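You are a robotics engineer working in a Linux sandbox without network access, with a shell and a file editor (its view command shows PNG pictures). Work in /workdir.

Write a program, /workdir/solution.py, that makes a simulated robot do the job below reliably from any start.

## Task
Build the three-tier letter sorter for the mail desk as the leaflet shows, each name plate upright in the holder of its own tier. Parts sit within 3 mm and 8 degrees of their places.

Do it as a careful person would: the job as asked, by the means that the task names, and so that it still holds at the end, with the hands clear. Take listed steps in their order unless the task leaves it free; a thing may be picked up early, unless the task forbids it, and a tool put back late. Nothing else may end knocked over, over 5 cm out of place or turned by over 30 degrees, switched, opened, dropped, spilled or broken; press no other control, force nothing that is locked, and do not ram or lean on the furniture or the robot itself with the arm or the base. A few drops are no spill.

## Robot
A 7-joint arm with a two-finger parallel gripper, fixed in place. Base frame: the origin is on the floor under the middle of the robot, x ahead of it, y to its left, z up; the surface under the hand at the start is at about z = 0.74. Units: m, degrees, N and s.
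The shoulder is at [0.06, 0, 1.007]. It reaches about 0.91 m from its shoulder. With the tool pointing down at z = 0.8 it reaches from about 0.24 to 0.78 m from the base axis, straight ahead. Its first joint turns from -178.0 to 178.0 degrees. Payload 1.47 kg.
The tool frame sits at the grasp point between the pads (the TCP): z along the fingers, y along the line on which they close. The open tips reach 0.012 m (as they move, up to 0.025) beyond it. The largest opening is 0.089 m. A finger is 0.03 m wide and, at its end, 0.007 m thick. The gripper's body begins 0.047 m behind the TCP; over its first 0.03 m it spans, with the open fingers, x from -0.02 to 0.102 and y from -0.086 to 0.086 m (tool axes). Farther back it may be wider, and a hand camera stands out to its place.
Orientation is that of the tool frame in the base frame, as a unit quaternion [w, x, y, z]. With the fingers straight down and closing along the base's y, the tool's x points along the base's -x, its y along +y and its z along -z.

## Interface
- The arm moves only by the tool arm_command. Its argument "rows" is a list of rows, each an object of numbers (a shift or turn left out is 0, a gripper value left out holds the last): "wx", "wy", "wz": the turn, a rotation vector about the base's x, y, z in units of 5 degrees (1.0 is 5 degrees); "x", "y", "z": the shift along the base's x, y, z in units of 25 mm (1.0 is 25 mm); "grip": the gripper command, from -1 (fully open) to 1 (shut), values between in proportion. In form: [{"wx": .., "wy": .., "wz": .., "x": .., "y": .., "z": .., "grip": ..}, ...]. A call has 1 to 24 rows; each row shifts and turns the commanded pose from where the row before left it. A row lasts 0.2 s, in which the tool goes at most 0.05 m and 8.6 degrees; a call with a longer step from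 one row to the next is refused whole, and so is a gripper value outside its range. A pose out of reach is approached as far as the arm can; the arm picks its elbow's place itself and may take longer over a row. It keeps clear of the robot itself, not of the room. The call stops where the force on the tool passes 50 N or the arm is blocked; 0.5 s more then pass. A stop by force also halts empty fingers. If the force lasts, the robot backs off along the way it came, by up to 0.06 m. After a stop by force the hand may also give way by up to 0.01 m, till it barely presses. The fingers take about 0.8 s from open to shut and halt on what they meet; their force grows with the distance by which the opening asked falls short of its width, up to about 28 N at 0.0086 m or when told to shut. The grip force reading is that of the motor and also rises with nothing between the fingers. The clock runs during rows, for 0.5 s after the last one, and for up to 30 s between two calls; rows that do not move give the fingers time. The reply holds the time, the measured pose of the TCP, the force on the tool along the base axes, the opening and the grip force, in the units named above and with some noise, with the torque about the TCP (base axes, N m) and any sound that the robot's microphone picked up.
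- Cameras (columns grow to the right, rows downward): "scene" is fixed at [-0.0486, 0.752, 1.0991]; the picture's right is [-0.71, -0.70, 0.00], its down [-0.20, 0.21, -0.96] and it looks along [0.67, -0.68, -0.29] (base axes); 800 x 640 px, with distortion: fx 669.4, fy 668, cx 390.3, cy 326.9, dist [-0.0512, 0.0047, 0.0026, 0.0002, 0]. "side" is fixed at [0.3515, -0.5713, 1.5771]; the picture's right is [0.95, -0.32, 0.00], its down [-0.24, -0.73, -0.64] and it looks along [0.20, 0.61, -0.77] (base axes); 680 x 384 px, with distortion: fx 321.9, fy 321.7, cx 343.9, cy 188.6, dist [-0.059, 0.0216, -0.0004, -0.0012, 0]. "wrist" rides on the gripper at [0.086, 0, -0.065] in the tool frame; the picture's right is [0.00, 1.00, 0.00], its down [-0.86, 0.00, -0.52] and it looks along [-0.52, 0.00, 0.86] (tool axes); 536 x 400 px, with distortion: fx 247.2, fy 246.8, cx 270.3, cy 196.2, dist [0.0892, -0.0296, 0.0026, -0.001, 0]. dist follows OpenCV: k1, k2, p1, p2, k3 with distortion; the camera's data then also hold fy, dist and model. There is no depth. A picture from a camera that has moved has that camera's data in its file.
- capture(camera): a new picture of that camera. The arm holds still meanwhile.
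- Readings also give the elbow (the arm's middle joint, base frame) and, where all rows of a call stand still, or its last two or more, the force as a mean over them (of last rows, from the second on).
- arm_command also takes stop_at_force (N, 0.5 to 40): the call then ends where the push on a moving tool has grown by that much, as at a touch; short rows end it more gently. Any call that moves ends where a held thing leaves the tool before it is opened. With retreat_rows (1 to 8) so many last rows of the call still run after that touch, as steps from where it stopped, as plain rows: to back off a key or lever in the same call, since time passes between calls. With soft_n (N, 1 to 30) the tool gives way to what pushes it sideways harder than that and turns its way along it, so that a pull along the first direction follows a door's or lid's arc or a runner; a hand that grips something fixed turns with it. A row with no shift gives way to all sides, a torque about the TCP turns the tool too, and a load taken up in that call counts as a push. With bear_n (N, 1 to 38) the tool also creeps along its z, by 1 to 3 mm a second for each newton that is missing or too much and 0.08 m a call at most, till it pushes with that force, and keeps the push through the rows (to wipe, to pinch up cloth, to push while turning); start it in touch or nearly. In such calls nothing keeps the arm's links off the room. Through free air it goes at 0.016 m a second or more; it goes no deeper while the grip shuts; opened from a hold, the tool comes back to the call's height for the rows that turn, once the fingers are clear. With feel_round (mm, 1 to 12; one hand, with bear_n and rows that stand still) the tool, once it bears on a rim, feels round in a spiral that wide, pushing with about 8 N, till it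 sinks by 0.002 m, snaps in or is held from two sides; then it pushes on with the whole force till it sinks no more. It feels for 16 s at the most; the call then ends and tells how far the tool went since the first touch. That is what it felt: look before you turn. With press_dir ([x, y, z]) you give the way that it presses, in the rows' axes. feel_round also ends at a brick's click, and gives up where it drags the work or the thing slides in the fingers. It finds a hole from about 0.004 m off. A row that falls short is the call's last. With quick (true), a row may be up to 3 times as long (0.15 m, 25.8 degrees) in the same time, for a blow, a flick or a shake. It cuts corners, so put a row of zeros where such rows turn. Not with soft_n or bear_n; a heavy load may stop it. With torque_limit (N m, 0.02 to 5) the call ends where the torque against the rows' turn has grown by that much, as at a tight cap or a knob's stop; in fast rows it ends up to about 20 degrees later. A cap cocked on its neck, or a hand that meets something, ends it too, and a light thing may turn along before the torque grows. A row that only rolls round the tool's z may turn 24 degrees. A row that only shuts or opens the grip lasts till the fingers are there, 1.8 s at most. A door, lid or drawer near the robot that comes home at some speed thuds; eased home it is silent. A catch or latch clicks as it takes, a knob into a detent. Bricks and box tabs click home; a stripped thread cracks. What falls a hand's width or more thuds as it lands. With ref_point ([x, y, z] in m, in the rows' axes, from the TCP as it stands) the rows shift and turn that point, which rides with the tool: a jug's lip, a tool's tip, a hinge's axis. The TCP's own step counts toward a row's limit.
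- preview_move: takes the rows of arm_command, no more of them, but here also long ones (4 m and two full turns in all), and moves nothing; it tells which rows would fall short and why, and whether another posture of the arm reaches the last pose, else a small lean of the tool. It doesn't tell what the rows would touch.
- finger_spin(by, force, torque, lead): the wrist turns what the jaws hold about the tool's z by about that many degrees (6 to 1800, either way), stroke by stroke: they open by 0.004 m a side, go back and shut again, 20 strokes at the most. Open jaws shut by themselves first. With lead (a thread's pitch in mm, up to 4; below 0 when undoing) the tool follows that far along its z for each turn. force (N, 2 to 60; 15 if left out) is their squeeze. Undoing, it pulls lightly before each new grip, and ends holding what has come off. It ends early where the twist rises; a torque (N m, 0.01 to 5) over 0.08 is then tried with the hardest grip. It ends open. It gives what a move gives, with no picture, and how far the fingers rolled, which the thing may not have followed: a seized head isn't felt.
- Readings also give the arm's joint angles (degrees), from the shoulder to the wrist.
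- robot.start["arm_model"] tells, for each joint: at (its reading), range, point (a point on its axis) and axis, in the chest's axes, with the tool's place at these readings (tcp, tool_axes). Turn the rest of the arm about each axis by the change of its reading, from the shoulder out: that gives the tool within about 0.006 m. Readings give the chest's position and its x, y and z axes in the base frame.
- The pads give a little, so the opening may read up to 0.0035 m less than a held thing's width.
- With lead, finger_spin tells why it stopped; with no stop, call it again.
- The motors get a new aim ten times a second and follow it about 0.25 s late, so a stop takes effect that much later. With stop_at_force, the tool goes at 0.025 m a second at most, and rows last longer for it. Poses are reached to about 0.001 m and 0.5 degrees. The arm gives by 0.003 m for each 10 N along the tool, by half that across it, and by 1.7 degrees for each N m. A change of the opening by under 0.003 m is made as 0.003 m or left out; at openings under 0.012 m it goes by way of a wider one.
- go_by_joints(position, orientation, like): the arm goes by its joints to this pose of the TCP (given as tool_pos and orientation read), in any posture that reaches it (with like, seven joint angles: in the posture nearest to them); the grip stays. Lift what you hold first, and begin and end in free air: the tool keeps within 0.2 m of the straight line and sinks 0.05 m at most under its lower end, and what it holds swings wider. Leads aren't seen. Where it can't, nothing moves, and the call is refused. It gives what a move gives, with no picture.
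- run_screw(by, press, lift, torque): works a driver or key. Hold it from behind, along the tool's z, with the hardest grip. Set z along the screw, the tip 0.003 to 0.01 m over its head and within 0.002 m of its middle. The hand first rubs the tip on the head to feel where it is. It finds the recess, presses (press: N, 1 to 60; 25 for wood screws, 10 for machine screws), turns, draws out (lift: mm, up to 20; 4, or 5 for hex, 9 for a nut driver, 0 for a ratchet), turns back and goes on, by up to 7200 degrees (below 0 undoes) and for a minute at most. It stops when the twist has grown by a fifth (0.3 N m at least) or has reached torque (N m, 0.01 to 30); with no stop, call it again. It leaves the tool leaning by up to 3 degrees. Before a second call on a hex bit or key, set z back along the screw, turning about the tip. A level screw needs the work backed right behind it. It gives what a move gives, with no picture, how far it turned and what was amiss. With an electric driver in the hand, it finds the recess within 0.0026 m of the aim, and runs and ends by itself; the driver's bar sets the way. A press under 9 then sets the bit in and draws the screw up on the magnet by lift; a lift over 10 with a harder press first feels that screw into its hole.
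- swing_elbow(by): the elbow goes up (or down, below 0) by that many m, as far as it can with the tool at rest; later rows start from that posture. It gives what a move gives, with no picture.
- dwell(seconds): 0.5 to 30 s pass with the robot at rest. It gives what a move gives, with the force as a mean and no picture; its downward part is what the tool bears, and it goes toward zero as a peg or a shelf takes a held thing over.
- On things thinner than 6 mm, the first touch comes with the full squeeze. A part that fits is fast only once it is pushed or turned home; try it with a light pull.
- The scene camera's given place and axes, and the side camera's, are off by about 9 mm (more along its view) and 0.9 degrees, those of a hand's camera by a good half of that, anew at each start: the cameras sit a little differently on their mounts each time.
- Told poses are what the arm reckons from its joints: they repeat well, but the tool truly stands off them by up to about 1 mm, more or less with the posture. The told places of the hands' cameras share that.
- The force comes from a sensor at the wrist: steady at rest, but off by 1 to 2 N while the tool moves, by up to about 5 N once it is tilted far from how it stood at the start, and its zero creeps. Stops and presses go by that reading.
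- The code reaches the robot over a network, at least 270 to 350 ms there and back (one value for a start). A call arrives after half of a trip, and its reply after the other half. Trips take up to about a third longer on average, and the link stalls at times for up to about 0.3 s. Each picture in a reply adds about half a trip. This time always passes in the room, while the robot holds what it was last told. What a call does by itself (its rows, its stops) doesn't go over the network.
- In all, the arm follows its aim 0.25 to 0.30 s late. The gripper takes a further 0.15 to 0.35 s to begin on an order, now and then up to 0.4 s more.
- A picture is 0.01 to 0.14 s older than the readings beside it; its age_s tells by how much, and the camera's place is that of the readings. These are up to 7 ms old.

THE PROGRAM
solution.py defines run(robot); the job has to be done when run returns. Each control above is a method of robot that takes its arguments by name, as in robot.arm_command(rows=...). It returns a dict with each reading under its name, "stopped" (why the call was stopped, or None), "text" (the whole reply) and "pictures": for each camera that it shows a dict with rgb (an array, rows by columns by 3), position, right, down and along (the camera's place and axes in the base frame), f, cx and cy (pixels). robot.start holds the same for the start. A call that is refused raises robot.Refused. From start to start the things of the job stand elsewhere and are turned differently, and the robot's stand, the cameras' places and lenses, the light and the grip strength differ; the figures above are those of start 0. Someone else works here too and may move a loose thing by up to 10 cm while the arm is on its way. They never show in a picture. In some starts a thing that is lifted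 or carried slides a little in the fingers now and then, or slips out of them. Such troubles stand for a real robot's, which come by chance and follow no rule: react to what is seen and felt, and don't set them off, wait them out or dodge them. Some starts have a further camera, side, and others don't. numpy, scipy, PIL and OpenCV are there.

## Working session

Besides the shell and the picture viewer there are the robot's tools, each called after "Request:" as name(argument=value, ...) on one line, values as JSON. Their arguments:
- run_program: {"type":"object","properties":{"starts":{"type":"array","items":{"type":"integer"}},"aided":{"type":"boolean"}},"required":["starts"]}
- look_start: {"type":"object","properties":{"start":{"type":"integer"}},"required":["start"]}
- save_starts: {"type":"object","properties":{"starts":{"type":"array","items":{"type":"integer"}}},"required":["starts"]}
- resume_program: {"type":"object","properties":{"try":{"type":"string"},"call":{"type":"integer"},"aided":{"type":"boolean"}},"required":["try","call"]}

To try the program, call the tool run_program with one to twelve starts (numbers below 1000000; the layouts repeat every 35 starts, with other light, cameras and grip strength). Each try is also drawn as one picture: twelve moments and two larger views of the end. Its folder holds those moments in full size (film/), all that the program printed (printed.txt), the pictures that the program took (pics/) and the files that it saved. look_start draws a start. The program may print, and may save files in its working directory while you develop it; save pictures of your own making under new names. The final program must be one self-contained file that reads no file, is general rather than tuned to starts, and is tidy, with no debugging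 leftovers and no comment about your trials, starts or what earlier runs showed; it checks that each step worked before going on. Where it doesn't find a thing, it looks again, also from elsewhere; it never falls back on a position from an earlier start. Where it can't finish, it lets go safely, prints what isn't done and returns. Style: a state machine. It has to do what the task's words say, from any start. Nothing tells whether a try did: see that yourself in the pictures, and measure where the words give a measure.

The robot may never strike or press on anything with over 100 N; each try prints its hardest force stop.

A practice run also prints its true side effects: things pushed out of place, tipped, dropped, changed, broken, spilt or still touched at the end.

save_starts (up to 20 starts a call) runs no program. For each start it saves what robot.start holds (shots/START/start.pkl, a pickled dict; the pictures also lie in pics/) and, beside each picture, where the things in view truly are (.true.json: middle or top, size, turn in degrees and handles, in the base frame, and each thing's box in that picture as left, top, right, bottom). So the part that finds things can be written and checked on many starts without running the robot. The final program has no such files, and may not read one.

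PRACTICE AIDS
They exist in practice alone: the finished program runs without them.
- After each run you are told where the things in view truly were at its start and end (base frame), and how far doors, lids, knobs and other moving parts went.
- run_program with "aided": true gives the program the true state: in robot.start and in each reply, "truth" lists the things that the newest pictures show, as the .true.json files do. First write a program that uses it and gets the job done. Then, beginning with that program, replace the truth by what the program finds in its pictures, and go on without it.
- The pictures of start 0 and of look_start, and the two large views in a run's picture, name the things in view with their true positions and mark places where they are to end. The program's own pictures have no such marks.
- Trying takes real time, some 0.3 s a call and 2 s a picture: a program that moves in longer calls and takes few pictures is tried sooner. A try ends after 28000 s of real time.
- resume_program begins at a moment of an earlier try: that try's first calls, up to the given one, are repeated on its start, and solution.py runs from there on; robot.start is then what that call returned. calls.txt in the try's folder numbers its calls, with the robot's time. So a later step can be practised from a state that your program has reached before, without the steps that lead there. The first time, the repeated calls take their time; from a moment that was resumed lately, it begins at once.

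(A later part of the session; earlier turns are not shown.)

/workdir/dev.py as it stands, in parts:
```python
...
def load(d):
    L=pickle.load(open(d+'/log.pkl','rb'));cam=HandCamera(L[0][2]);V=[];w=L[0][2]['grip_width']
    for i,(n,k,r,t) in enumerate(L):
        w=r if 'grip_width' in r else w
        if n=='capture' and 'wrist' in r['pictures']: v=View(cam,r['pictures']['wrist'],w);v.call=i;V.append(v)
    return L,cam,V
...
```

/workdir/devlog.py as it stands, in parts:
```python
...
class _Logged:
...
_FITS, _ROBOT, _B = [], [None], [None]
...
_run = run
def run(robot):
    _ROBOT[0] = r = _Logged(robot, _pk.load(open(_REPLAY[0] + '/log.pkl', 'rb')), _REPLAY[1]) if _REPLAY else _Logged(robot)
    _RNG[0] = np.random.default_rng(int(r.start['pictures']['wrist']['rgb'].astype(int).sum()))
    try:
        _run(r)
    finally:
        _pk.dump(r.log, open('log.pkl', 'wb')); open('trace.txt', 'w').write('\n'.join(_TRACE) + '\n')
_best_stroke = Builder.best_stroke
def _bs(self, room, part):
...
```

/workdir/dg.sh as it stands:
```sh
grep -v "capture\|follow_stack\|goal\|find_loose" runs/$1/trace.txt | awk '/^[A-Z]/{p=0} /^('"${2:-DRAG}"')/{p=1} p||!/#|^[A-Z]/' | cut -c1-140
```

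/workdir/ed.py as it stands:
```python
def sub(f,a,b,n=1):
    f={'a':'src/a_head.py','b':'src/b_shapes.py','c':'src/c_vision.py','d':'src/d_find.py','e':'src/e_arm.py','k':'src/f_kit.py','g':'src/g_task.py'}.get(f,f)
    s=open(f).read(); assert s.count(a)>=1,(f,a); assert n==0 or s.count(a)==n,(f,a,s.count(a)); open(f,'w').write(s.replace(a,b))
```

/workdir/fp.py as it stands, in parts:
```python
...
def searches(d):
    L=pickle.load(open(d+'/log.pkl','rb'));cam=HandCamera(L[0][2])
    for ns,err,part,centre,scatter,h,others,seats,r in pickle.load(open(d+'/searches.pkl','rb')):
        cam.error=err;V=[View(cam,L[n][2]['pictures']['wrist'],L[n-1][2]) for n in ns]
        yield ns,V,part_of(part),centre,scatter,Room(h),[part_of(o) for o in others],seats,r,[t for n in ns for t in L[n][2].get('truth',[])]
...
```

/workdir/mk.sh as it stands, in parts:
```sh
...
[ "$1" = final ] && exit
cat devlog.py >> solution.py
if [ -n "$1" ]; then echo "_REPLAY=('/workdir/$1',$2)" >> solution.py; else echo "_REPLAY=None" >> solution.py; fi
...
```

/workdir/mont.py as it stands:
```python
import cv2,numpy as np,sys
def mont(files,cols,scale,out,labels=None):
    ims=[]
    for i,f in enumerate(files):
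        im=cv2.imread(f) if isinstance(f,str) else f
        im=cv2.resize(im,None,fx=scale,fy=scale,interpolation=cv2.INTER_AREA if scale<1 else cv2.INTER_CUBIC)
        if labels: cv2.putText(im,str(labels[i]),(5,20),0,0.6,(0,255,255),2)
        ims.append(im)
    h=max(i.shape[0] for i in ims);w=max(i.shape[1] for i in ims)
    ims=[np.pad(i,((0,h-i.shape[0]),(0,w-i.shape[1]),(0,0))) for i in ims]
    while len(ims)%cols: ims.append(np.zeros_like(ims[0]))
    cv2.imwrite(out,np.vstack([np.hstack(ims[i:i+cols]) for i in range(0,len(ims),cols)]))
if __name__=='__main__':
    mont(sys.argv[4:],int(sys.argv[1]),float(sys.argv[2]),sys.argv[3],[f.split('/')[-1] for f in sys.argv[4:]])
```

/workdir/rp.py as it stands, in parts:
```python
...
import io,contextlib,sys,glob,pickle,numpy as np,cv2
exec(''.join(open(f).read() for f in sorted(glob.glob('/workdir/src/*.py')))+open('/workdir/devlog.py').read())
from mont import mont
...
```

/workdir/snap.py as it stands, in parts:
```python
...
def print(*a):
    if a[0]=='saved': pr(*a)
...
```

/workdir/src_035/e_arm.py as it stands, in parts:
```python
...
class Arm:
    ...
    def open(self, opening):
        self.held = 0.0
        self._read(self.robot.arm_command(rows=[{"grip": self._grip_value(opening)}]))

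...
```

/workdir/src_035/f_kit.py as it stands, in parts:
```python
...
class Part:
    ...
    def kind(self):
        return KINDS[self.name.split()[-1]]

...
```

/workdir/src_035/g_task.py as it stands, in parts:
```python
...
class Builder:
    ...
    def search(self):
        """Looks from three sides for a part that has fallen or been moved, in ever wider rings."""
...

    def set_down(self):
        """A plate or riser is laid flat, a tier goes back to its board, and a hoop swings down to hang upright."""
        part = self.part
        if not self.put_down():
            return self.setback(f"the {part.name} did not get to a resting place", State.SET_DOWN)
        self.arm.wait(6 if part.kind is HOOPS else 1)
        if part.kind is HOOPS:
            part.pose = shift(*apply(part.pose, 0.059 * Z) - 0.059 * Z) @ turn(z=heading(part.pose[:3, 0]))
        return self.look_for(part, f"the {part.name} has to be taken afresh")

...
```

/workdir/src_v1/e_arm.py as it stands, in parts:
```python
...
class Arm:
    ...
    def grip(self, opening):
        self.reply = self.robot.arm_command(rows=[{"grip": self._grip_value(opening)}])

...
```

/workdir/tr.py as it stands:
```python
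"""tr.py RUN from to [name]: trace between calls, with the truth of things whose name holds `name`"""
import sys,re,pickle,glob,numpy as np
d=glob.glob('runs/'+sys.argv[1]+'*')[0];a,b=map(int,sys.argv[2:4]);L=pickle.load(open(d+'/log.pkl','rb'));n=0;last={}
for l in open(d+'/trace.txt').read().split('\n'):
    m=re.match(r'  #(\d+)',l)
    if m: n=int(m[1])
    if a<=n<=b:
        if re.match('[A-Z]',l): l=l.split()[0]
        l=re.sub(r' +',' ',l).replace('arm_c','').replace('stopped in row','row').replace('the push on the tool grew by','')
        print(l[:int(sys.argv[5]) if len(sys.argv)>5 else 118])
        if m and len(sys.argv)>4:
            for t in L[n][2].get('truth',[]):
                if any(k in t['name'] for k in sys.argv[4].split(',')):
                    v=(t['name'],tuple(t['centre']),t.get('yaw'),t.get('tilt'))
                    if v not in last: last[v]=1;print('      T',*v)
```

Request:
run_program(starts=[141,142,145,146,147,148], aided=true)

```text
start 141: the program ran to its end; ended at 1922 s after 573 calls; force stops 0; side effects: none; picture: runs/035_start141/film.png
truly, at the start (base frame, m): black letter tier middle [0.42, 0.02, 0.76], turned -90.0 degrees; blue letter tier middle [0.461, 0.247, 0.768], turned -93.0 degrees; tier riser middle [0.355, 0.438, 0.786], turned -90.0 degrees; tier riser middle [0.41, 0.438, 0.786], turned -90.0 degrees; tier riser middle [0.465, 0.438, 0.786], turned -90.0 degrees; tier riser middle [0.52, 0.438, 0.786], turned -90.0 degrees; carrying hoop middle [0.258, 0.26, 0.781], turned 0.0 degrees; red name plate middle [0.258, 0.428, 0.763], turned -90.0 degrees; yellow name plate middle [0.303, 0.428, 0.763], turned -90.0 degrees; white letter tier middle [0.432, -0.224, 0.768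], turned -89.0 degrees; tier riser middle [0.364, -0.4, 0.786], turned -89.0 degrees; tier riser middle [0.419, -0.398, 0.786], turned -89.0 degrees; tier riser middle [0.474, -0.397, 0.786], turned -89.0 degrees; tier riser middle [0.529, -0.396, 0.786], turned -89.0 degrees; carrying hoop middle [0.263, -0.224, 0.781], turned 1.0 degrees; green name plate middle [0.283, -0.391, 0.763], turned -89.0 degrees
truly, at the end (base frame, m): black letter tier middle [0.42, 0.02, 0.76], turned -90.0 degrees; blue letter tier middle [0.461, 0.247, 0.768], turned -93.0 degrees; tier riser middle [0.511, 0.113, 0.8], turned -121.0 degrees; tier riser middle [0.511, -0.075, 0.8], turned -96.0 degrees; tier riser middle [0.305, 0.142, 0.747], turned -103.0 degrees; tier riser middle [0.521, 0.438, 0.786], turned -90.0 degrees; carrying hoop middle [0.258, 0.26, 0.781], turned 0.0 degrees; red name plate middle [0.3, 0.019, 0.759], turned 90.0 degrees; yellow name plate middle [0.304, 0.428, 0.763], turned -90.0 degrees; white letter tier middle [0.432, -0.224, 0.768], turned -89.0 degrees; tier riser middle [0.364, -0.4, 0.786], turned -89.0 degrees; tier riser middle [0.419, -0.398, 0.786], turned -89.0 degrees; tier riser middle [0.474, -0.397, 0.786], turned -89.0 degrees; tier riser middle [0.529, -0.396, 0.786], turned -89.0 degrees; carrying hoop middle [0.263, -0.224, 0.781], turned 1.0 degrees; green name plate middle [0.283, -0.391, 0.763], turned -89.0 degrees
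Setback: the red plate has slipped out of the fingers.
Setback: the red plate has to be taken afresh.
Setback: the riser has slipped out of the fingers.
Setback: the riser has to be taken afresh.
Setback: the riser has slipped out of the fingers.
Setback: the riser lay too close to something to be gripped.
Setback: the fingers did not get hold of the riser.
Setback: the riser lay too close to something to be gripped.
Setback: the fingers did not get hold of the riser.
Setback: the riser lay too close to something to be gripped.
Setback: the riser lay too close to something to be gripped.
Setback: the fingers did not get hold of the riser.
Setback: the riser lay too close to something to be gripped.
Setback: the fingers did not get hold of the riser.
Setback: the riser lay too close to something to be gripped.
Setback: the fingers did not get hold of the riser.
Setback: the riser lay too close to something to be gripped.
Setback: the fingers did not get hold of the riser.
Setback: the riser lay too close to something to be gripped.
Setback: the fingers did not get hold of the riser.
Setback: the riser lay too close to something to be gripped.
Setback: the fingers did not get hold of the riser.
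Stopped: the riser lay too close to something to be gripped. Not done: riser onto the black tier; riser onto the black tier; blue tier onto the black tier; yellow plate onto the blue tier; riser onto the blue tier; riser onto the blue tier; riser onto the blue tier; riser onto the blue tier; white tier onto the blue tier; green plate onto the white tier; hoop onto the white tier; hoop onto the white tier.

start 142: the program ran to its end; ended at 1148 s after 404 calls; force stops 0; side effects: none; picture: runs/035_start142/film.png
truly, at the start (base frame, m): black letter tier middle [0.474, 0.168, 0.76], turned -87.0 degrees; blue letter tier middle [0.477, 0.414, 0.768], turned -90.0 degrees; tier riser middle [0.405, 0.588, 0.786], turned -90.0 degrees; tier riser middle [0.46, 0.588, 0.786], turned -90.0 degrees; tier riser middle [0.515, 0.588, 0.786], turned -90.0 degrees; tier riser middle [0.57, 0.588, 0.786], turned -90.0 degrees; carrying hoop middle [0.308, 0.41, 0.781], turned 0.0 degrees; red name plate middle [0.308, 0.578, 0.763], turned -90.0 degrees; yellow name plate middle [0.353, 0.578, 0.763], turned -90.0 degrees; white letter tier middle [0.477, -0.074, 0.768], turned -90.0 degrees; tier riser middle [0.405, -0.248, 0.786], turned -90.0 degrees; tier riser middle [0.46, -0.248, 0.786], turned -90.0 degrees; tier riser middle [0.515, -0.248, 0.786], turned -90.0 degrees; tier riser middle [0.57, -0.248, 0.786], turned -90.0 degrees; carrying hoop middle [0.308, -0.07, 0.781], turned 0.0 degrees; green name plate middle [0.325, -0.238, 0.763], turned -90.0 degrees
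truly, at the end (base frame, m): black letter tier middle [0.475, 0.168, 0.76], turned -87.0 degrees; blue letter tier middle [0.476, 0.168, 0.84], turned -87.0 degrees; tier riser middle [0.56, 0.267, 0.8], turned -86.0 degrees; tier riser middle [0.571, 0.08, 0.8], turned -118.0 degrees; tier riser middle [0.39, 0.257, 0.8], turned -31.0 degrees; tier riser middle [0.401, 0.069, 0.8], turned -71.0 degrees; carrying hoop middle [0.487, 0.074, 0.955], turned -86.0 degrees; red name plate middle [0.356, 0.161, 0.759], turned -87.0 degrees; yellow name plate middle [0.356, 0.161, 0.839], turned -87.0 degrees; white letter tier middle [0.476, 0.168, 0.92], turned -86.0 degrees; tier riser middle [0.56, 0.267, 0.88], turned -31.0 degrees; tier riser middle [0.572, 0.08, 0.88], turned -43.0 degrees; tier riser middle [0.391, 0.257, 0.88], turned -26.0 degrees; tier riser middle [0.402, 0.069, 0.88], turned -56.0 degrees; carrying hoop middle [0.476, 0.262, 0.955], turned 94.0 degrees; green name plate middle [0.357, 0.161, 0.919], turned 93.0 degrees
Setback: the riser has slipped out of the fingers.
Setback: the riser has to be taken afresh.
Setback: the riser has slipped out of the fingers.
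Setback: the riser has to be taken afresh.
Setback: the riser has slipped out of the fingers.
Setback: the hoop has slipped out of the fingers.
Setback: the hoop has to be taken afresh.
Setback: the hoop has slipped out of the fingers.
Setback: the hoop has to be taken afresh.
The letter sorter is built.

start 145: the program ran to its end; ended at 870 s after 326 calls; force stops 0; side effects: none; picture: runs/035_start145/film.png
truly, at the start (base frame, m): black letter tier middle [0.5, 0.009, 0.76], turned -93.0 degrees; blue letter tier middle [0.477, 0.264, 0.768], turned -90.0 degrees; tier riser middle [0.405, 0.438, 0.786], turned -90.0 degrees; tier riser middle [0.46, 0.438, 0.786], turned -90.0 degrees; tier riser middle [0.515, 0.438, 0.786], turned -90.0 degrees; tier riser middle [0.57, 0.438, 0.786], turned -90.0 degrees; carrying hoop middle [0.308, 0.26, 0.781], turned 0.0 degrees; red name plate middle [0.308, 0.428, 0.763], turned -90.0 degrees; yellow name plate middle [0.353, 0.428, 0.763], turned -90.0 degrees; white letter tier middle [0.48, -0.228, 0.768], turned -90.0 degrees; tier riser middle [0.408, -0.402, 0.786], turned -90.0 degrees; tier riser middle [0.463, -0.402, 0.786], turned -90.0 degrees; tier riser middle [0.518, -0.402, 0.786], turned -90.0 degrees; tier riser middle [0.573, -0.402, 0.786], turned -90.0 degrees; carrying hoop middle [0.311, -0.225, 0.781], turned 0.0 degrees; green name plate middle [0.328, -0.392, 0.763], turned -90.0 degrees
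truly, at the end (base frame, m): black letter tier middle [0.447, 0.038, 0.76], turned -93.0 degrees; blue letter tier middle [0.448, 0.038, 0.84], turned -93.0 degrees; tier riser middle [0.543, 0.126, 0.8], turned -95.0 degrees; tier riser middle [0.532, -0.061, 0.8], turned -124.0 degrees; tier riser middle [0.374, 0.136, 0.8], turned -94.0 degrees; tier riser middle [0.362, -0.051, 0.8], turned -124.0 degrees; carrying hoop middle [0.448, -0.056, 0.955], turned -94.0 degrees; red name plate middle [0.328, 0.045, 0.759], turned 87.0 degrees; yellow name plate middle [0.329, 0.046, 0.839], turned -94.0 degrees; white letter tier middle [0.449, 0.038, 0.92], turned -94.0 degrees; tier riser middle [0.544, 0.126, 0.88], turned -33.0 degrees; tier riser middle [0.533, -0.062, 0.88], turned -63.0 degrees; tier riser middle [0.375, 0.137, 0.88], turned -33.0 degrees; tier riser middle [0.363, -0.051, 0.88], turned -64.0 degrees; carrying hoop middle [0.46, 0.132, 0.955], turned 86.0 degrees; green name plate middle [0.33, 0.046, 0.919], turned 86.0 degrees
Setback: the red plate has slipped out of the fingers.
Setback: the red plate has to be taken afresh.
Setback: the black tier is not where it was.
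Setback: the white tier has slipped out of the fingers.
The letter sorter is built.

start 146: the program ran to its end; ended at 1562 s after 464 calls; force stops 0; side effects: none; picture: runs/035_start146/film.png
truly, at the start (base frame, m): black letter tier middle [0.47, 0.12, 0.76], turned -90.0 degrees; blue letter tier middle [0.484, 0.345, 0.768], turned 93.0 degrees; tier riser middle [0.405, 0.538, 0.786], turned -90.0 degrees; tier riser middle [0.46, 0.538, 0.786], turned -90.0 degrees; tier riser middle [0.515, 0.538, 0.786], turned -90.0 degrees; tier riser middle [0.57, 0.538, 0.786], turned -90.0 degrees; carrying hoop middle [0.308, 0.36, 0.781], turned 0.0 degrees; red name plate middle [0.308, 0.528, 0.763], turned -90.0 degrees; yellow name plate middle [0.353, 0.528, 0.763], turned -90.0 degrees; white letter tier middle [0.477, -0.125, 0.768], turned -89.0 degrees; tier riser middle [0.408, -0.3, 0.786], turned -89.0 degrees; tier riser middle [0.463, -0.299, 0.786], turned -89.0 degrees; tier riser middle [0.518, -0.298, 0.786], turned -89.0 degrees; tier riser middle [0.573, -0.297, 0.786], turned -89.0 degrees; carrying hoop middle [0.308, -0.124, 0.781], turned 1.0 degrees; green name plate middle [0.327, -0.292, 0.763], turned -89.0 degrees
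truly, at the end (base frame, m): black letter tier middle [0.472, 0.12, 0.76], turned -90.0 degrees; blue letter tier middle [0.472, 0.12, 0.84], turned -90.0 degrees; tier riser middle [0.562, 0.214, 0.8], turned -90.0 degrees; tier riser middle [0.562, 0.026, 0.8], turned -90.0 degrees; tier riser middle [0.392, 0.214, 0.8], turned -108.0 degrees; tier riser middle [0.392, 0.026, 0.8], turned 176.0 degrees; carrying hoop middle [0.308, 0.36, 0.781], turned 0.0 degrees; red name plate middle [0.352, 0.12, 0.759], turned 91.0 degrees; yellow name plate middle [0.392, 0.287, 0.749], turned -70.0 degrees; white letter tier middle [0.477, -0.125, 0.768], turned -89.0 degrees; tier riser middle [0.408, -0.3, 0.786], turned -89.0 degrees; tier riser middle [0.463, -0.299, 0.786], turned -89.0 degrees; tier riser middle [0.518, -0.298, 0.786], turned -89.0 degrees; tier riser middle [0.573, -0.297, 0.786], turned -89.0 degrees; carrying hoop middle [0.308, -0.124, 0.781], turned 1.0 degrees; green name plate middle [0.327, -0.292, 0.763], turned -89.0 degrees
Setback: the red plate has slipped out of the fingers.
Setback: the red plate has to be taken afresh.
Setback: the red plate has to be taken afresh.
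Setback: the riser has slipped out of the fingers.
Setback: the riser has slipped out of the fingers.
Setback: the riser has to be taken afresh.
Setback: the yellow plate has slipped out of the fingers.
Setback: the fingers did not get hold of the yellow plate.
Setback: the yellow plate lay too close to something to be gripped.
Setback: the yellow plate lay too close to something to be gripped.
Setback: the yellow plate lay too close to something to be gripped.
Setback: the yellow plate lay too close to something to be gripped.
Setback: the yellow plate lay too close to something to be gripped.
Setback: the yellow plate lay too close to something to be gripped.
Setback: the yellow plate lay too close to something to be gripped.
Setback: the yellow plate lay too close to something to be gripped.
Setback: the yellow plate lay too close to something to be gripped.
Setback: the yellow plate lay too close to something to be gripped.
Setback: the yellow plate lay too close to something to be gripped.
Setback: the yellow plate lay too close to something to be gripped.
Setback: the yellow plate lay too close to something to be gripped.
Setback: the yellow plate lay too close to something to be gripped.
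Setback: the yellow plate lay too close to something to be gripped.
Setback: the yellow plate lay too close to something to be gripped.
Stopped: the yellow plate lay too close to something to be gripped. Not done: yellow plate onto the blue tier; riser onto the blue tier; riser onto the blue tier; riser onto the blue tier; riser onto the blue tier; white tier onto the blue tier; green plate onto the white tier; hoop onto the white tier; hoop onto the white tier.

start 147: the program ran to its end; ended at 1022 s after 262 calls; force stops 0; side effects: none; picture: runs/035_start147/film.png
truly, at the start (base frame, m): black letter tier middle [0.483, 0.075, 0.76], turned -88.0 degrees; blue letter tier middle [0.527, 0.314, 0.768], turned -90.0 degrees; tier riser middle [0.455, 0.488, 0.786], turned -90.0 degrees; tier riser middle [0.51, 0.488, 0.786], turned -90.0 degrees; tier riser middle [0.565, 0.488, 0.786], turned -90.0 degrees; tier riser middle [0.62, 0.488, 0.786], turned -90.0 degrees; carrying hoop middle [0.358, 0.31, 0.781], turned 0.0 degrees; red name plate middle [0.358, 0.478, 0.763], turned -90.0 degrees; yellow name plate middle [0.403, 0.478, 0.763], turned -90.0 degrees; white letter tier middle [0.529, -0.17, 0.768], turned -93.0 degrees; tier riser middle [0.448, -0.341, 0.786], turned -93.0 degrees; tier riser middle [0.503, -0.343, 0.786], turned -93.0 degrees; tier riser middle [0.558, -0.346, 0.786], turned -93.0 degrees; tier riser middle [0.613, -0.349, 0.786], turned -93.0 degrees; carrying hoop middle [0.36, -0.158, 0.781], turned -3.0 degrees; green name plate middle [0.369, -0.327, 0.763], turned -93.0 degrees
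truly, at the end (base frame, m): black letter tier middle [0.483, 0.075, 0.76], turned -88.0 degrees; blue letter tier middle [0.527, 0.313, 0.768], turned -90.0 degrees; tier riser middle [0.455, 0.487, 0.786], turned -90.0 degrees; tier riser middle [0.51, 0.487, 0.786], turned -90.0 degrees; tier riser middle [0.565, 0.487, 0.786], turned -90.0 degrees; tier riser middle [0.62, 0.487, 0.786], turned -90.0 degrees; carrying hoop middle [0.358, 0.309, 0.781], turned 0.0 degrees; red name plate middle [0.394, 0.238, 0.749], turned -87.0 degrees; yellow name plate middle [0.403, 0.477, 0.763], turned -90.0 degrees; white letter tier middle [0.529, -0.17, 0.768], turned -93.0 degrees; tier riser middle [0.448, -0.341, 0.786], turned -93.0 degrees; tier riser middle [0.503, -0.343, 0.786], turned -93.0 degrees; tier riser middle [0.558, -0.346, 0.786], turned -93.0 degrees; tier riser middle [0.613, -0.349, 0.786], turned -93.0 degrees; carrying hoop middle [0.36, -0.158, 0.781], turned -3.0 degrees; green name plate middle [0.369, -0.327, 0.763], turned -93.0 degrees
Setback: the red plate has slipped out of the fingers.
Setback: the red plate lay too close to something to be gripped.
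Setback: the red plate lay too close to something to be gripped.
Setback: the red plate lay too close to something to be gripped.
Setback: the red plate lay too close to something to be gripped.
Setback: the red plate lay too close to something to be gripped.
Setback: the red plate lay too close to something to be gripped.
Setback: the red plate lay too close to something to be gripped.
Setback: the red plate lay too close to something to be gripped.
Setback: the red plate lay too close to something to be gripped.
Setback: the red plate lay too close to something to be gripped.
Setback: the red plate lay too close to something to be gripped.
Setback: the red plate lay too close to something to be gripped.
Setback: the red plate lay too close to something to be gripped.
Setback: the red plate lay too close to something to be gripped.
Setback: the red plate lay too close to something to be gripped.
Setback: the red plate lay too close to something to be gripped.
Setback: the red plate lay too close to something to be gripped.
Stopped: the red plate lay too close to something to be gripped. Not done: red plate onto the black tier; riser onto the black tier; riser onto the black tier; riser onto the black tier; riser onto the black tier; blue tier onto the black tier; yellow plate onto the blue tier; riser onto the blue tier; riser onto the blue tier; riser onto the blue tier; riser onto the blue tier; white tier onto the blue tier; green plate onto the white tier; hoop onto the white tier; hoop onto the white tier.

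start 148: the program ran to its end; ended at 1164 s after 382 calls; force stops 0; side effects: sorter riser7 on the floor; picture: runs/035_start148/film.png
truly, at the start (base frame, m): black letter tier middle [0.472, 0.009, 0.76], turned -83.0 degrees; blue letter tier middle [0.527, 0.264, 0.768], turned -90.0 degrees; tier riser middle [0.455, 0.438, 0.786], turned -90.0 degrees; tier riser middle [0.51, 0.438, 0.786], turned -90.0 degrees; tier riser middle [0.565, 0.438, 0.786], turned -90.0 degrees; tier riser middle [0.62, 0.438, 0.786], turned -90.0 degrees; carrying hoop middle [0.358, 0.26, 0.781], turned 0.0 degrees; red name plate middle [0.358, 0.428, 0.763], turned -90.0 degrees; yellow name plate middle [0.403, 0.428, 0.763], turned -90.0 degrees; white letter tier middle [0.532, -0.236, 0.768], turned -89.0 degrees; tier riser middle [0.462, -0.411, 0.786], turned -89.0 degrees; tier riser middle [0.517, -0.41, 0.786], turned -89.0 degrees; tier riser middle [0.572, -0.409, 0.786], turned -89.0 degrees; tier riser middle [0.627, -0.408, 0.786], turned -89.0 degrees; carrying hoop middle [0.363, -0.234, 0.781], turned 1.0 degrees; green name plate middle [0.382, -0.402, 0.763], turned -89.0 degrees
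truly, at the end (base frame, m): black letter tier middle [0.479, 0.009, 0.76], turned -82.0 degrees; blue letter tier middle [0.48, 0.009, 0.84], turned -82.0 degrees; tier riser middle [0.556, 0.115, 0.8], turned -114.0 degrees; tier riser middle [0.582, -0.071, 0.8], turned 27.0 degrees; tier riser middle [0.388, 0.091, 0.8], turned -115.0 degrees; tier riser middle [0.414, -0.095, 0.8], turned -174.0 degrees; carrying hoop middle [0.358, 0.26, 0.781], turned 0.0 degrees; red name plate middle [0.361, -0.008, 0.759], turned 98.0 degrees; yellow name plate middle [0.361, -0.007, 0.839], turned 98.0 degrees; white letter tier middle [0.532, -0.236, 0.768], turned -89.0 degrees; tier riser middle [0.556, 0.114, 0.88], turned -50.0 degrees; tier riser middle [0.582, -0.071, 0.88], turned -82.0 degrees; tier riser middle [0.388, 0.091, 0.88], turned 4.0 degrees; tier riser middle [0.307, 0.026, 0.008], turned -36.0 degrees; carrying hoop middle [0.363, -0.234, 0.781], turned 1.0 degrees; green name plate middle [0.382, -0.402, 0.763], turned -89.0 degrees
Setback: the riser has slipped out of the fingers.
Setback: the riser has slipped out of the fingers.
Setback: the riser has slipped out of the fingers.
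Setback: the fingers did not get hold of the riser.
Setback: the riser was not found again.
Setback: no riser is known.
Stopped: no riser was found. Not done: riser onto the blue tier; white tier onto the blue tier; green plate onto the white tier; hoop onto the white tier; hoop onto the white tier.
```

```bash
cd /workdir; for s in 147 146 141; do echo == $s; bash dg.sh 035_start$s | awk '/stroke/{n++} n>=1 && n<='$([ $s = 141 ] && echo 4 || echo 2) | grep -v "^!!" | cut -c1-125; done
```

```text
== 147
    stroke cost 150 vs grip 277 start [390.  222.8 802. ] -10 way [ 14.5 -20.4   0. ] part [377.8 244.4 762.9] [ 0.  0. -1.]
DRAG red plate onto the black tier [after call 41]
  #42 arm_c 24 t 141.9 [390.6 221.9 851.9] F [-0.1, -0.4, 0.1] w 0.0 j3 1.3 
  #43 arm_c 2 t 143.2 [390.7 221.9 852. ] F [-0.1, -0.4, 0.2] w 0.0 j3 1.3 
  #44 arm_c 24 t 148.9 [389.6 222.9 805.2] F [0.2, -0.3, 0.0] w 0.0 j3 1.6 
  #45 arm_c 18 t 151.4 [390.2 223.2 802. ] F [-0.1, -0.2, 0.7] w 0.0 j3 1.6 stopped in row 8: the force on the tool changed b
  #46 arm_c 13 t 155.0 [404.  202.6 796. ] F [0.0, -0.1, 0.1] w 0.0 j3 0.2 
  #47 arm_c 6 t 157.1 [403.7 202.2 845.8] F [0.0, 0.1, 0.1] w 0.0 j3 0.4 
    found ('[392.1 243.2 749.4]', '[ 1.  0. -0.]', 170)
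    stroke cost 183 vs grip 248 start [392.1 243.2 775.1] 1 way [  0.8 -45.    0. ] part [392.1 243.2 749.4] [ 1.  0. -0.]
DRAG red plate onto the black tier [after call 53]
  #54 arm_c 24 t 190.1 [391.8 243.9 834.8] F [-0.2, 0.0, -0.3] w 0.0 j3 -9.4 
  #55 arm_c 2 t 191.5 [392.  244.  824.1] F [-0.2, 0.0, 0.2] w 0.0 j3 -9.3 
  #56 arm_c 24 t 197.2 [392.4 242.9 777.6] F [-0.3, 0.3, 0.0] w 0.0 j3 -13.3 
  #57 arm_c 18 t 199.4 [392.3 243.  775.2] F [0.1, -0.2, 0.5] w 0.0 j3 -13.2 stopped in row 7: the force on the tool changed 
  #58 arm_c 23 t 205.0 [392.1 196.6 769.5] F [0.2, 0.0, 0.0] w 0.0 j3 -15.0 
  #59 arm_c 6 t 207.2 [391.9 196.9 819.6] F [0.1, 0.1, -0.1] w 0.0 j3 -15.6 
    found ('[392.  242.3 749.4]', '[ 1.  0. -0.]', 163)
== 146
    stroke cost 121 vs grip 246 start [371.6 297.2 775.3] 8 way [44.6  6.   0. ] part [355.5 274.8 749.5] [-1.  -0.1  0. ]
DRAG yellow plate onto the blue tier [after call 256]
  #257 arm_c 24 t 761.5 [370.9 296.5 844.4] F [-0.1, -0.2, 0.1] w 0.0 j3 -0.9 
  #258 arm_c 2 t 762.8 [370.7 296.5 824.6] F [0.1, 0.3, 0.1] w 0.0 j3 -0.8 
  #259 arm_c 24 t 768.5 [371.8 297.6 777.3] F [0.1, 0.0, 0.0] w 0.0 j3 -5.8 
  #260 arm_c 18 t 771.0 [372.  297.9 775.3] F [0.1, 0.0, 0.9] w 0.0 j3 -5.7 stopped in row 8: the force on the tool changed b
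  #261 arm_c 23 t 774.1 [388.7 300.  772.5] F [-0.1, -0.1, 0.4] w 0.0 j3 -5.8 stopped in row 12: the force on the tool change
  #262 arm_c 6 t 776.2 [388.3 300.3 822.2] F [0.0, 0.0, 0.0] w 0.0 j3 -6.1 
    found ('[371.4 277.4 762.5]', '[-0. -0. -1.]', -81)
    stroke cost 109 vs grip 107 start [370.6 307.  801.6] 77 way [38.  24.1  0. ] part [371.4 277.4 762.5] [-0. -0. -1.]
DRAG yellow plate onto the blue tier [after call 268]
  #269 arm_c 10 t 805.4 [ 342.6  281.3 1129.7] F [0.1, -0.1, 0.1] w 88.8 j3 -28.0 
  #270 go_by 0 t 807.8 [ 370.5  307.  1130.1] F [0.0, -0.2, 0.0] w 88.8 j3 -1.1 
  #271 arm_c 9 t 810.6 [370.  306.9 850.7] F [0.0, -0.1, 0.3] w 0.0 j3 0.7 
  #272 arm_c 24 t 816.3 [371.  306.9 805.4] F [0.0, -0.1, 0.1] w 0.0 j3 0.9 
  #273 arm_c 18 t 818.9 [371.5 307.3 802.3] F [0.0, -0.2, 1.1] w 0.0 j3 1.0 stopped in row 9: the force on the tool changed b
  #274 arm_c 23 t 824.4 [410.6 329.6 773.9] F [-0.1, -0.1, 0.2] w 0.0 j3 0.8 
  #275 arm_c 6 t 826.5 [410.4 329.9 823.7] F [-0.1, -0.1, -0.2] w 0.0 j3 1.3 
    found ('[387.5 280.4 749.4]', '[ 1.   0.1 -0. ]', 165)
== 141
    stroke cost 184 vs grip 358 start [327.6 139.7 778.9] -29 way [-21.9  12.1   0. ] part [345.1 130.  747.1] [ 0.9 -0.5  0.
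DRAG riser onto the black tier [after call 204]
  #205 arm_c 24 t 630.8 [333.7 139.  848.5] F [-0.1, 0.4, 0.0] w 0.0 j3 20.8 
  #206 arm_c 4 t 632.4 [327.6 140.5 829.4] F [0.1, 0.1, -0.2] w 0.0 j3 22.3 
  #207 arm_c 24 t 638.0 [328.2 139.8 781.4] F [0.3, 0.0, -0.1] w 0.0 j3 25.0 
  #208 arm_c 18 t 640.1 [328.2 140.  778.9] F [0.1, 0.0, 0.1] w 0.0 j3 25.1 stopped in row 6: the force on the tool changed b
  #209 arm_c 13 t 643.5 [306.9 151.9 778.8] F [1.1, -0.7, 4.9] w 0.0 j3 27.1 
  #210 arm_c 6 t 645.5 [305.4 151.4 826.8] F [-0.1, 0.1, -0.4] w 0.0 j3 24.0 
    found ('[333.2 136.2 747.4]', '[-0.9  0.4  0. ]', -26)
    grip riser ready False w 0.015 cost 119 181 lean 0 part [333.2 136.2 747.4] [-0.9  0.4  0. ]
    found None
    found None
    found None
    found None
    found ('[334.  135.4 747.3]', '[ 0.9 -0.4  0. ]', -25)
    stroke cost 160 vs grip 188 start [316.  144.1 779.1] -26 way [-22.5  10.9   0. ] part [334.  135.4 747.3] [ 0.9 -0.4  0.
DRAG riser onto the black tier [after call 260]
  #261 arm_c 24 t 829.8 [311.7 152.1 848.2] F [-0.2, 0.1, -0.1] w 0.0 j3 4.3 
  #262 arm_c 5 t 831.6 [315.5 143.5 828.3] F [-0.2, 0.2, -0.2] w 0.0 j3 5.8 
  #263 arm_c 24 t 837.3 [316.4 144.7 781.1] F [-0.1, 0.1, 0.0] w 0.0 j3 6.9 
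  #264 arm_c 18 t 839.2 [316.5 144.7 778.9] F [-0.2, 0.1, 0.1] w 0.0 j3 6.9 stopped in row 5: the force on the tool changed b
  #265 arm_c 13 t 842.6 [295.  155.2 778.8] F [0.4, -0.3, 4.3] w 0.0 j3 9.3 
  #266 arm_c 6 t 844.6 [294.  154.9 827.4] F [-0.1, 0.3, 0.0] w 0.0 j3 8.6 
    found ('[326.  139.7 747.4]', '[-0.9  0.3  0. ]', -20)
    grip riser ready False w 0.015 cost 148 172 lean 25 part [326.  139.7 747.4] [-0.9  0.3  0. ]
    found None
    found None
    found ('[326.6 141.8 747. ]', '[-0.9  0.4  0. ]', -21)
    stroke cost 279 vs grip 186 start [307.9 148.8 778.8] -21 way [23.4 -8.9  0. ] part [326.6 141.8 747. ] [-0.9  0.4  0. ]
DRAG riser onto the black tier [after call 301]
  #302 arm_c 24 t 973.5 [307.5 148.8 847.6] F [0.0, 0.1, -0.2] w 0.0 j3 20.3 
  #303 arm_c 3 t 974.9 [306.5 149.1 828.6] F [0.1, 0.1, -0.3] w 0.0 j3 21.1 
  #304 arm_c 24 t 980.6 [308.7 149.1 781.8] F [-0.3, 0.1, -0.1] w 0.0 j3 23.8 
  #305 arm_c 18 t 982.6 [308.9 149.2 778.8] F [0.0, -0.1, 0.6] w 0.0 j3 23.9 stopped in row 6: the force on the tool changed 
  #306 arm_c 13 t 986.1 [332.1 139.9 778.9] F [-1.4, 0.4, 3.3] w 0.0 j3 22.3 
  #307 arm_c 6 t 988.1 [332.1 140.6 827.8] F [-0.1, 0.2, -0.3] w 0.0 j3 20.4 
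    found None
    found None
    found None
    found None
    found ('[350.1 131.1 747.3]', '[-0.9  0.3  0. ]', -19)
    stroke cost 195 vs grip 259 start [331.1 137.4 779.1] -18 way [-23.7   7.8   0. ] part [350.1 131.1 747.3] [-0.9  0.3  0.
DRAG riser onto the black tier [after call 345]
  #346 arm_c 24 t 1130.8 [328.4 146.8 848. ] F [-0.4, -0.1, 0.0] w 0.0 j3 0.0 
  #347 arm_c 5 t 1132.6 [331.9 138.1 828.6] F [-0.4, -0.2, -0.2] w 0.0 j3 1.6 
  #348 arm_c 24 t 1138.2 [331.5 137.7 781.8] F [-0.3, -0.3, -0.1] w 0.0 j3 1.9 
  #349 arm_c 18 t 1140.3 [331.9 137.6 779.1] F [-0.4, -0.1, 0.9] w 0.0 j3 2.0 stopped in row 6: the force on the tool changed
  #350 arm_c 13 t 1143.8 [309.9 145.9 778.7] F [1.2, -0.7, 3.6] w 0.0 j3 4.1 
  #351 arm_c 6 t 1145.8 [307.9 145.5 827.2] F [-0.5, -0.1, -0.2] w 0.0 j3 4.1 
    found None
    found None
    found None
    found None
    found ('[328.  139.4 747.4]', '[-0.9  0.3  0. ]', -20)
    grip riser ready False w 0.015 cost 148 183 lean 25 part [328.  139.4 747.4] [-0.9  0.3  0. ]
    found None
    found None
    found None
    found None
    found ('[327.9 138.9 747.6]', '[-0.9  0.3  0. ]', -19)
```

```bash
cd /workdir; bash dg.sh 035_start141 GRASP | awk '/stroke/{n++} n>=1 && n<=5' | grep -v "^!!\|found\|DRAG" | cut -c1-125 | head -40;  rm -f v/a.png; python - <<'E'
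import pickle,cv2,numpy as np
from mont import mont
ims=[]
for s,ns in ((141,(212,220)),(147,(49,53)),(146,(252,270))):
    L=pickle.load(open(f'runs/035_start{s}/log.pkl','rb'))
    c=[i for i,l in enumerate(L) if l[0]=='capture' and ns[0]<=i<=ns[1]][:2]
    ims+=[cv2.resize(L[i][2]['pictures']['wrist']['rgb'][70:330,120:420,::-1],None,fx=1.7,fy=1.7,interpolation=cv2.INTER_CUBIC) for i in c]
mont([ims[i] for i in (0,2,4,1,3,5)],3,1,'v/a.png',list('abcdef'))
E
```

```text
    stroke cost 184 vs grip 358 start [327.6 139.7 778.9] -29 way [-21.9  12.1   0. ] part [345.1 130.  747.1] [ 0.9 -0.5  0.
GRASP riser onto the black tier [after call 220]
    grip riser ready False w 0.015 cost 119 181 lean 0 part [333.2 136.2 747.4] [-0.9  0.4  0. ]
  #221 arm_c 24 t 684.5 [314.7 145.1 772.8] F [0.1, 0.3, 0.4] w 27.4 j3 12.7 stopped in row 18: the force on the tool changed
  #222 arm_c 1 t 685.6 [314.6 145.1 772.8] F [0.3, 0.3, 0.6] w 27.4 j3 12.7 
  #223 arm_c 4 t 687.3 [313.9 145.1 822.3] F [-0.4, -0.1, -0.3] w 27.4 j3 11.7 
    stroke cost 160 vs grip 188 start [316.  144.1 779.1] -26 way [-22.5  10.9   0. ] part [334.  135.4 747.3] [ 0.9 -0.4  0.
GRASP riser onto the black tier [after call 275]
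    grip riser ready False w 0.015 cost 148 172 lean 25 part [326.  139.7 747.4] [-0.9  0.3  0. ]
  #276 arm_c 24 t 880.0 [312.4 145.  777. ] F [-0.5, 0.1, 0.6] w 27.4 j3 -12.5 stopped in row 20: the force on the tool chang
  #277 arm_c 1 t 881.0 [312.4 145.  777. ] F [-0.7, 0.2, 0.3] w 27.4 j3 -12.5 
  #278 arm_c 4 t 882.6 [312.1 144.8 826.6] F [-0.4, 0.2, -0.1] w 27.4 j3 -12.6 
    stroke cost 279 vs grip 186 start [307.9 148.8 778.8] -21 way [23.4 -8.9  0. ] part [326.6 141.8 747. ] [-0.9  0.4  0. ]
    stroke cost 195 vs grip 259 start [331.1 137.4 779.1] -18 way [-23.7   7.8   0. ] part [350.1 131.1 747.3] [-0.9  0.3  0.
GRASP riser onto the black tier [after call 389]
    grip riser ready False w 0.015 cost 148 183 lean 25 part [328.  139.4 747.4] [-0.9  0.3  0. ]
  #390 arm_c 24 t 1288.2 [313.2 144.9 776.9] F [-0.4, 0.0, 0.3] w 27.4 j3 -61.5 stopped in row 18: the force on the tool chan
  #391 arm_c 1 t 1289.2 [313.2 144.9 776.9] F [-0.4, -0.1, 0.2] w 27.4 j3 -61.5 
  #392 arm_c 4 t 1290.8 [313.5 144.7 827.5] F [-0.4, -0.1, 0.0] w 27.4 j3 -62.1 
    stroke cost 179 vs grip 197 start [318.4 142.1 779.4] -18 way [-23.7   7.9   0. ] part [327.9 138.9 747.6] [-0.9  0.3  0.
GRASP riser onto the black tier [after call 446]
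    grip riser ready False w 0.015 cost 143 172 lean 25 part [316.1 142.4 747.5] [-1.   0.2  0. ]
  #447 arm_c 24 t 1492.7 [311.1 143.8 776.7] F [-0.5, -0.4, 0.8] w 27.4 j3 -16.7 stopped in row 20: the force on the tool cha
  #448 arm_c 1 t 1493.8 [311.1 143.8 776.8] F [-0.5, -0.5, 0.6] w 27.4 j3 -16.7 
  #449 arm_c 4 t 1495.4 [310.8 143.7 826.8] F [-0.5, -0.3, 0.0] w 27.4 j3 -16.8 
```

View /workdir/v/a.png

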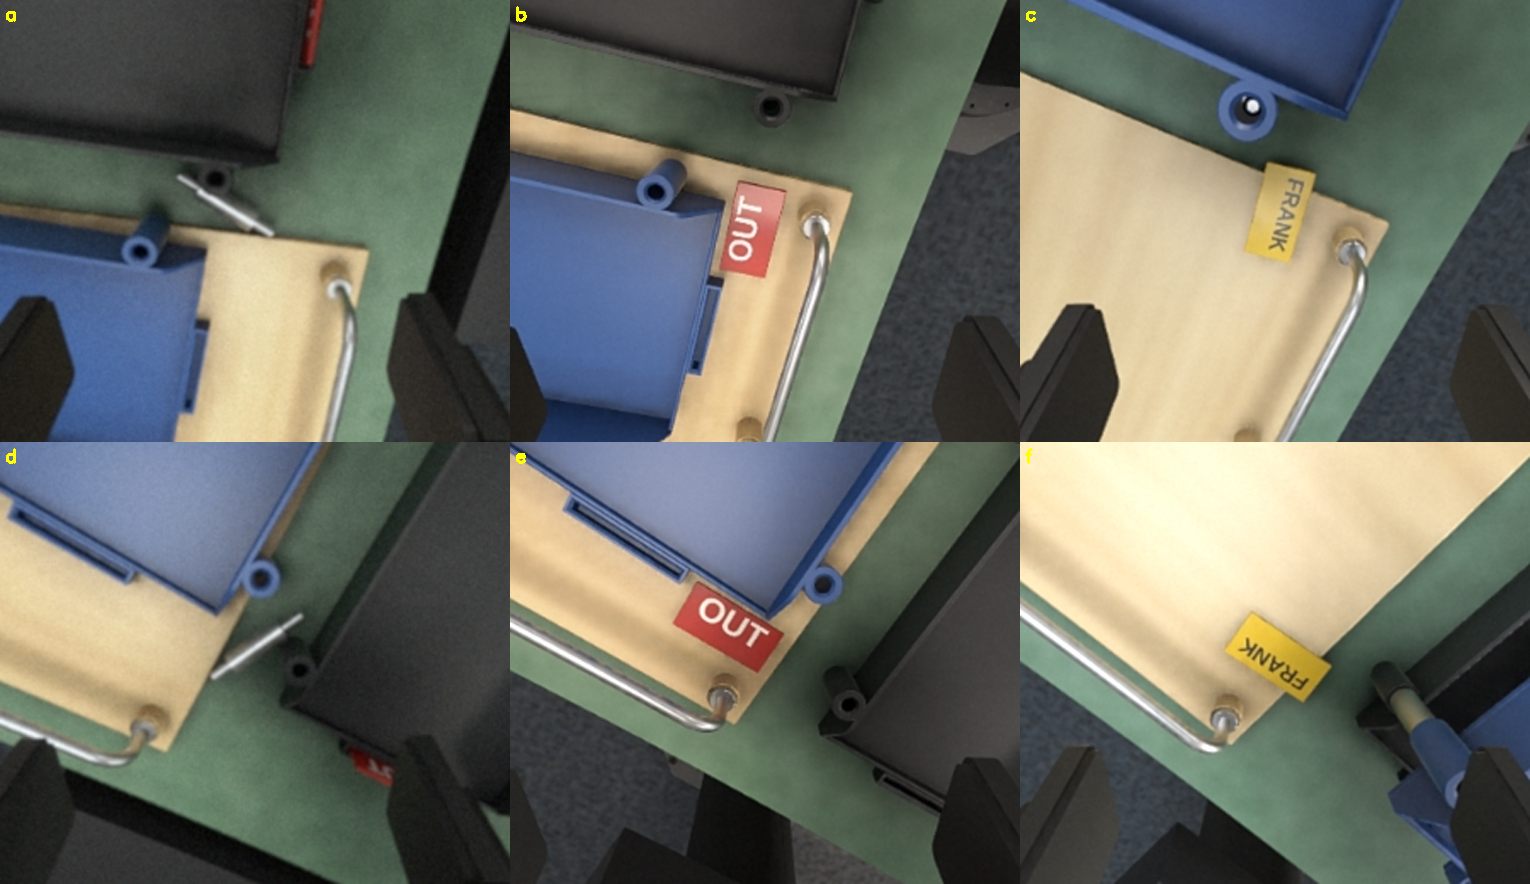

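```bash
cd /workdir; python tr.py 035_start146 238 256 "yellow" 125 | grep -v capture | tail -22; echo; bash dg.sh 035_start148 'GRASP|LOST' | tac | awk '/^LOST/{n++} n<1' | tac | uniq | cut -c1-125 | head -24
```

```text
 #240  8 t 690.8 [ 376.9 241.3 1129.6] F [0.0, 0.2, 0.2] w 88.8 j3 39.8 
 #241 go_by 0 t 693.8 [ 383.7 265.2 1129.5] F [0.2, -0.1, -0.2] w 88.8 j3 1.0 
 #242  8 t 696.3 [ 382.9 265.2 1023.8] F [0.1, 0.0, 0.2] w 88.8 j3 1.8 
 #244  20 t 701.8 [ 360.6 261.7 1023.6] F [0.0, 0.3, 0.0] w 88.8 j3 -17.4 
 found ('[355.3 275.4 749.4]', '[-1. -0.1 0. ]', -17)
INSPECT
 #246  13 t 716.3 [358.6 255.5 822.8] F [-0.1, 0.3, 0.1] w 42.0 j3 -7.0 
GRASP
 grip yellow plate ready False w 0.03 cost 118 214 lean 0 part [355.3 275.4 749.4] [-1. -0.1 0. ]
 #247  24 t 722.2 [357.4 255.7 777.8] F [-0.5, -0.1, 1.2] w 42.0 j3 -6.2 row 24: the force on the tool changed by as much as 
 #248  1 t 723.3 [357.5 255.7 777.8] F [-0.5, 0.0, 0.8] w 42.0 j3 -6.2 
 #249  4 t 725.0 [357.8 255.4 827.8] F [-0.1, 0.0, 0.1] w 42.0 j3 -6.0 
!! the fingers did not get hold of the yellow plate
SEARCH
 #250  24 t 730.9 [359.5 262.4 905.9] F [0.0, 0.1, 0.1] w 88.8 j3 17.3 
 #251  5 t 732.8 [359.4 262.9 913.4] F [0.1, 0.1, -0.3] w 88.8 j3 18.7 
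 #253  20 t 738.3 [365.5 285.2 913.4] F [0.0, 0.0, 0.2] w 88.8 j3 -0.9 
 #255  20 t 743.8 [343.8 281.6 913.5] F [-0.1, -0.1, 0.0] w 88.8 j3 -16.9 
 found ('[355.5 274.8 749.5]', '[-1. -0.1 0. ]', -72)
INSPECT
 stroke cost 121 vs grip 246 start [371.6 297.2 775.3] 8 way [44.6 6. 0. ] part [355.5 274.8 749.5] [-1. -0.1 0. ]
DRAG

  #223 arm_c 1 t 592.9 [420.5 -69.8 937.2] F [-0.6, -0.1, 0.1] w 34.8 j3 -15.2 
  #224 arm_c 4 t 594.7 [420.5 -70.  987.7] F [-0.8, -0.3, -0.2] w 34.8 j3 -13.9 
!! the riser has slipped out of the fingers
    found ('[389.5 -68.5 838. ]', '[-1.  -0.1  0.3]', -84)
GRASP riser onto the blue tier [after call 233]
    grip riser ready False w 0.07200000000000001 cost 128 132 lean 0 part [389.5 -68.5 838. ] [-1.  -0.1  0.3]
  #234 arm_c 9 t 632.4 [388.8 -58.7 848.3] F [-0.4, 0.3, -0.2] w 84.0 j3 1.1 
  #235 arm_c 1 t 634.5 [390.  -59.8 853.1] F [-4.6, -0.6, 11.5] w 45.6 j3 1.0 
  #236 arm_c 1 t 637.8 [387.7 -59.3 855.9] F [-0.5, -0.1, -0.2] w 84.5 j3 1.2 
  #237 arm_c 4 t 639.5 [388.5 -58.8 898.3] F [-0.2, 0.4, 0.1] w 84.5 j3 1.0 
!! the fingers did not get hold of the riser
    found None
!! the riser was not found again
!! no riser is known
```

```bash
cd /workdir; python - <<'E'
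import glob,re
for d in sorted(glob.glob('runs/0[012]*')):
    try: T=open(d+'/trace.txt').read().split('\n')
    except Exception: continue
    if not d[5:8] in ('025','026') and d[5:8]>'017': pass
    for i,l in enumerate(T):
        if l.startswith('LOST'):
            prev=[x for x in T[:i] if x.startswith('  #') and 'capture' not in x]
            if 'made up' in prev[-1]: continue
            st=[x for x in T[:i] if x[:1].isupper()][-1]
            g=[x for x in T[:i] if x.startswith('    grip')]
            f=next((x for x in T[i:] if x.startswith('    found') and 'None' not in x),'')
            m=re.search(r'\[(.*?)\]',prev[-1])
            print(d[5:],l.split()[1:3],st.split()[0],m[1],'|',re.sub(r'\s+',' ',prev[-1].split('j3')[-1][5:28]),'|',f[11:60])
E
```

```text
022_start99 ['yellow', 'plate'] SET_DOWN 589.9 -19.4 884.7 | 3  | '[512.1  51.4 826.2]', '[1.  0.2 0. ]', 77)
025_start120 ['red', 'plate'] GRASP 307.8 577.  814.5 | stopped in row 4: the h | '[308.2 576.8 762.6]', '[-0. -0.  1.]', 90)
025_start120 ['riser', 'onto'] AIM 561.9 141.4 888.7 | 4 stopped in row 16: th | '[576.8 150.8 751.5]', '[ 0.4 -0.9  0. ]', -63)
026_start123 ['riser', 'onto'] AIM 618.3  90.8 889.2 |  stopped in row 13: the | '[604.5 129.  747.4]', '[-0.7  0.7  0. ]', -47)
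026_start123 ['riser', 'onto'] SET_DOWN 533.5  51.5 811.5 |  stopped in row 21: the | '[541.   57.  751.5]', '[ 0.4 -0.9  0. ]', -65)
026_start133 ['yellow', 'plate'] AIM 319.2 194.2 891.5 |  stopped in row 9: the  | '[315.5 263.3 762.6]', '[ 0. -0.  1.]', -83)
026_start133 ['hoop', 'onto'] AIM  295.7 -148.6  923.5 | stopped in row 6: the h | '[ 266.1 -177.9  757.7]', '[ 1.   0.1 -0.1]', 98)
026_start134 ['green', 'plate'] GRASP  424.7 -388.9  814.6 | 5 stopped in row 4: the | '[ 427.8 -388.6  762.3]', '[ 0.2 -0.   1. ]', 90)
026_start134 ['green', 'plate'] AIM  433.1 -349.1  877.3 | 5 stopped in row 5: the | '[ 364.4 -348.4  746.1]', '[-0.9  0.4 -0.1]', -82
027_start123 ['riser', 'onto'] AIM 618.3  90.8 889.2 |  stopped in row 13: the | '[604.5 129.  747.4]', '[-0.7  0.7  0. ]', -47)
027_start123 ['riser', 'onto'] AIM  546.7   37.2 1102.4 | .1 stopped in row 4: th | 
029_start123 ['riser', 'onto'] AIM 618.3  90.8 889.2 |  stopped in row 13: the | '[604.5 129.  747.4]', '[-0.7  0.7  0. ]', -47)
```

```bash
cd /workdir; cat >> devlog.py <<'E'
import gzip as _gz
_SNAPS = []
def _snapshot(b, state):
    sh = lambda p: 'shape' if p.shape is p.kind.shape else 'stored' if p.shape is p.kind.stored else dict(p.shape.__dict__)
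    ix = lambda p: b.parts.index(p) if p in b.parts else None
    _SNAPS.append(_gz.compress(_pk.dumps(dict(call=len(_ROBOT[0].log) - 1, state=state, reply={k: v for k, v in b.arm.reply.items() if k != 'pictures'}, held=b.arm.held, error=b.arm.camera.error, done=[s.done for s in b.steps], heights=b.fixtures.heights, failed=list(b.failed),
        parts=[(p.name, p.pose, sh(p), p.home, p.placed) for p in b.parts], part=ix(b.part), sought=ix(b.sought), grip=dict(b.grip.__dict__) if b.grip else None)), 1))
def _snap_state(name):
    f = getattr(Builder, name)
    def g(b):
        if b.setbacks: _snapshot(b, name)
        return f(b)
    setattr(Builder, name, g)
for _s in ('inspect', 'grasp', 'search', 'set_down'): _snap_state(_s)
E
python - <<'E'
from ed import sub
sub('devlog.py',"        _pk.dump(r.log, open('log.pkl', 'wb'));","        _pk.dump(_SNAPS, open('snaps.pkl', 'wb')); _pk.dump(r.log, open('log.pkl', 'wb'));")
sub('devlog.py',"_best_stroke = Builder.best_stroke","_best_stroke = getattr(Builder, 'best_stroke', None)")
E
cat > snap.py <<'E'
"""snap.py SRC RUN...: replays with that code and saves snaps.pkl"""
import io,contextlib,sys,glob,pickle,os,numpy as np,cv2
exec(''.join(open(f).read() for f in sorted(glob.glob(f'/workdir/{sys.argv[1]}/*.py')))+open('/workdir/devlog.py').read())
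for d in sys.argv[2:]:
    d='runs/'+d;L=pickle.load(open(d+'/log.pkl','rb'));_SNAPS.clear();_FITS=type('X',(),{'append':lambda s,x:0})()
    _ROBOT[0]=r=_Logged(None,L,len(L)-1);f0=_find_loose
    if os.path.exists(d+'/searches.pkl'):
        R=[s[-1] for s in pickle.load(open(d+'/searches.pkl','rb'))]
        _find_loose=lambda *a:R.pop(0) if R else f0(*a)
    try:
        with contextlib.redirect_stdout(io.StringIO()): _run(r)
    except (StopIteration,AssertionError) as e: print('ends',repr(e))
    _find_loose=f0;pickle.dump(_SNAPS,open(d+'/snaps.pkl','wb'));print(d,len(_SNAPS),flush=True)
E
export OMP_NUM_THREADS=1; (python snap.py src_035 035_start142 035_start146 035_start148 035_start145 035_start147 > v/1.txt 2>&1 & (python snap.py src_030 031_start{121,130,48,99,70,112}; python snap.py src_035 035_start141) > v/2.txt 2>&1; wait); cat v/1.txt v/2.txt
```

```text
Still running in the background as job /tmp/bash_jobs.1000/62721a6d5af8 (pid 22554).
```

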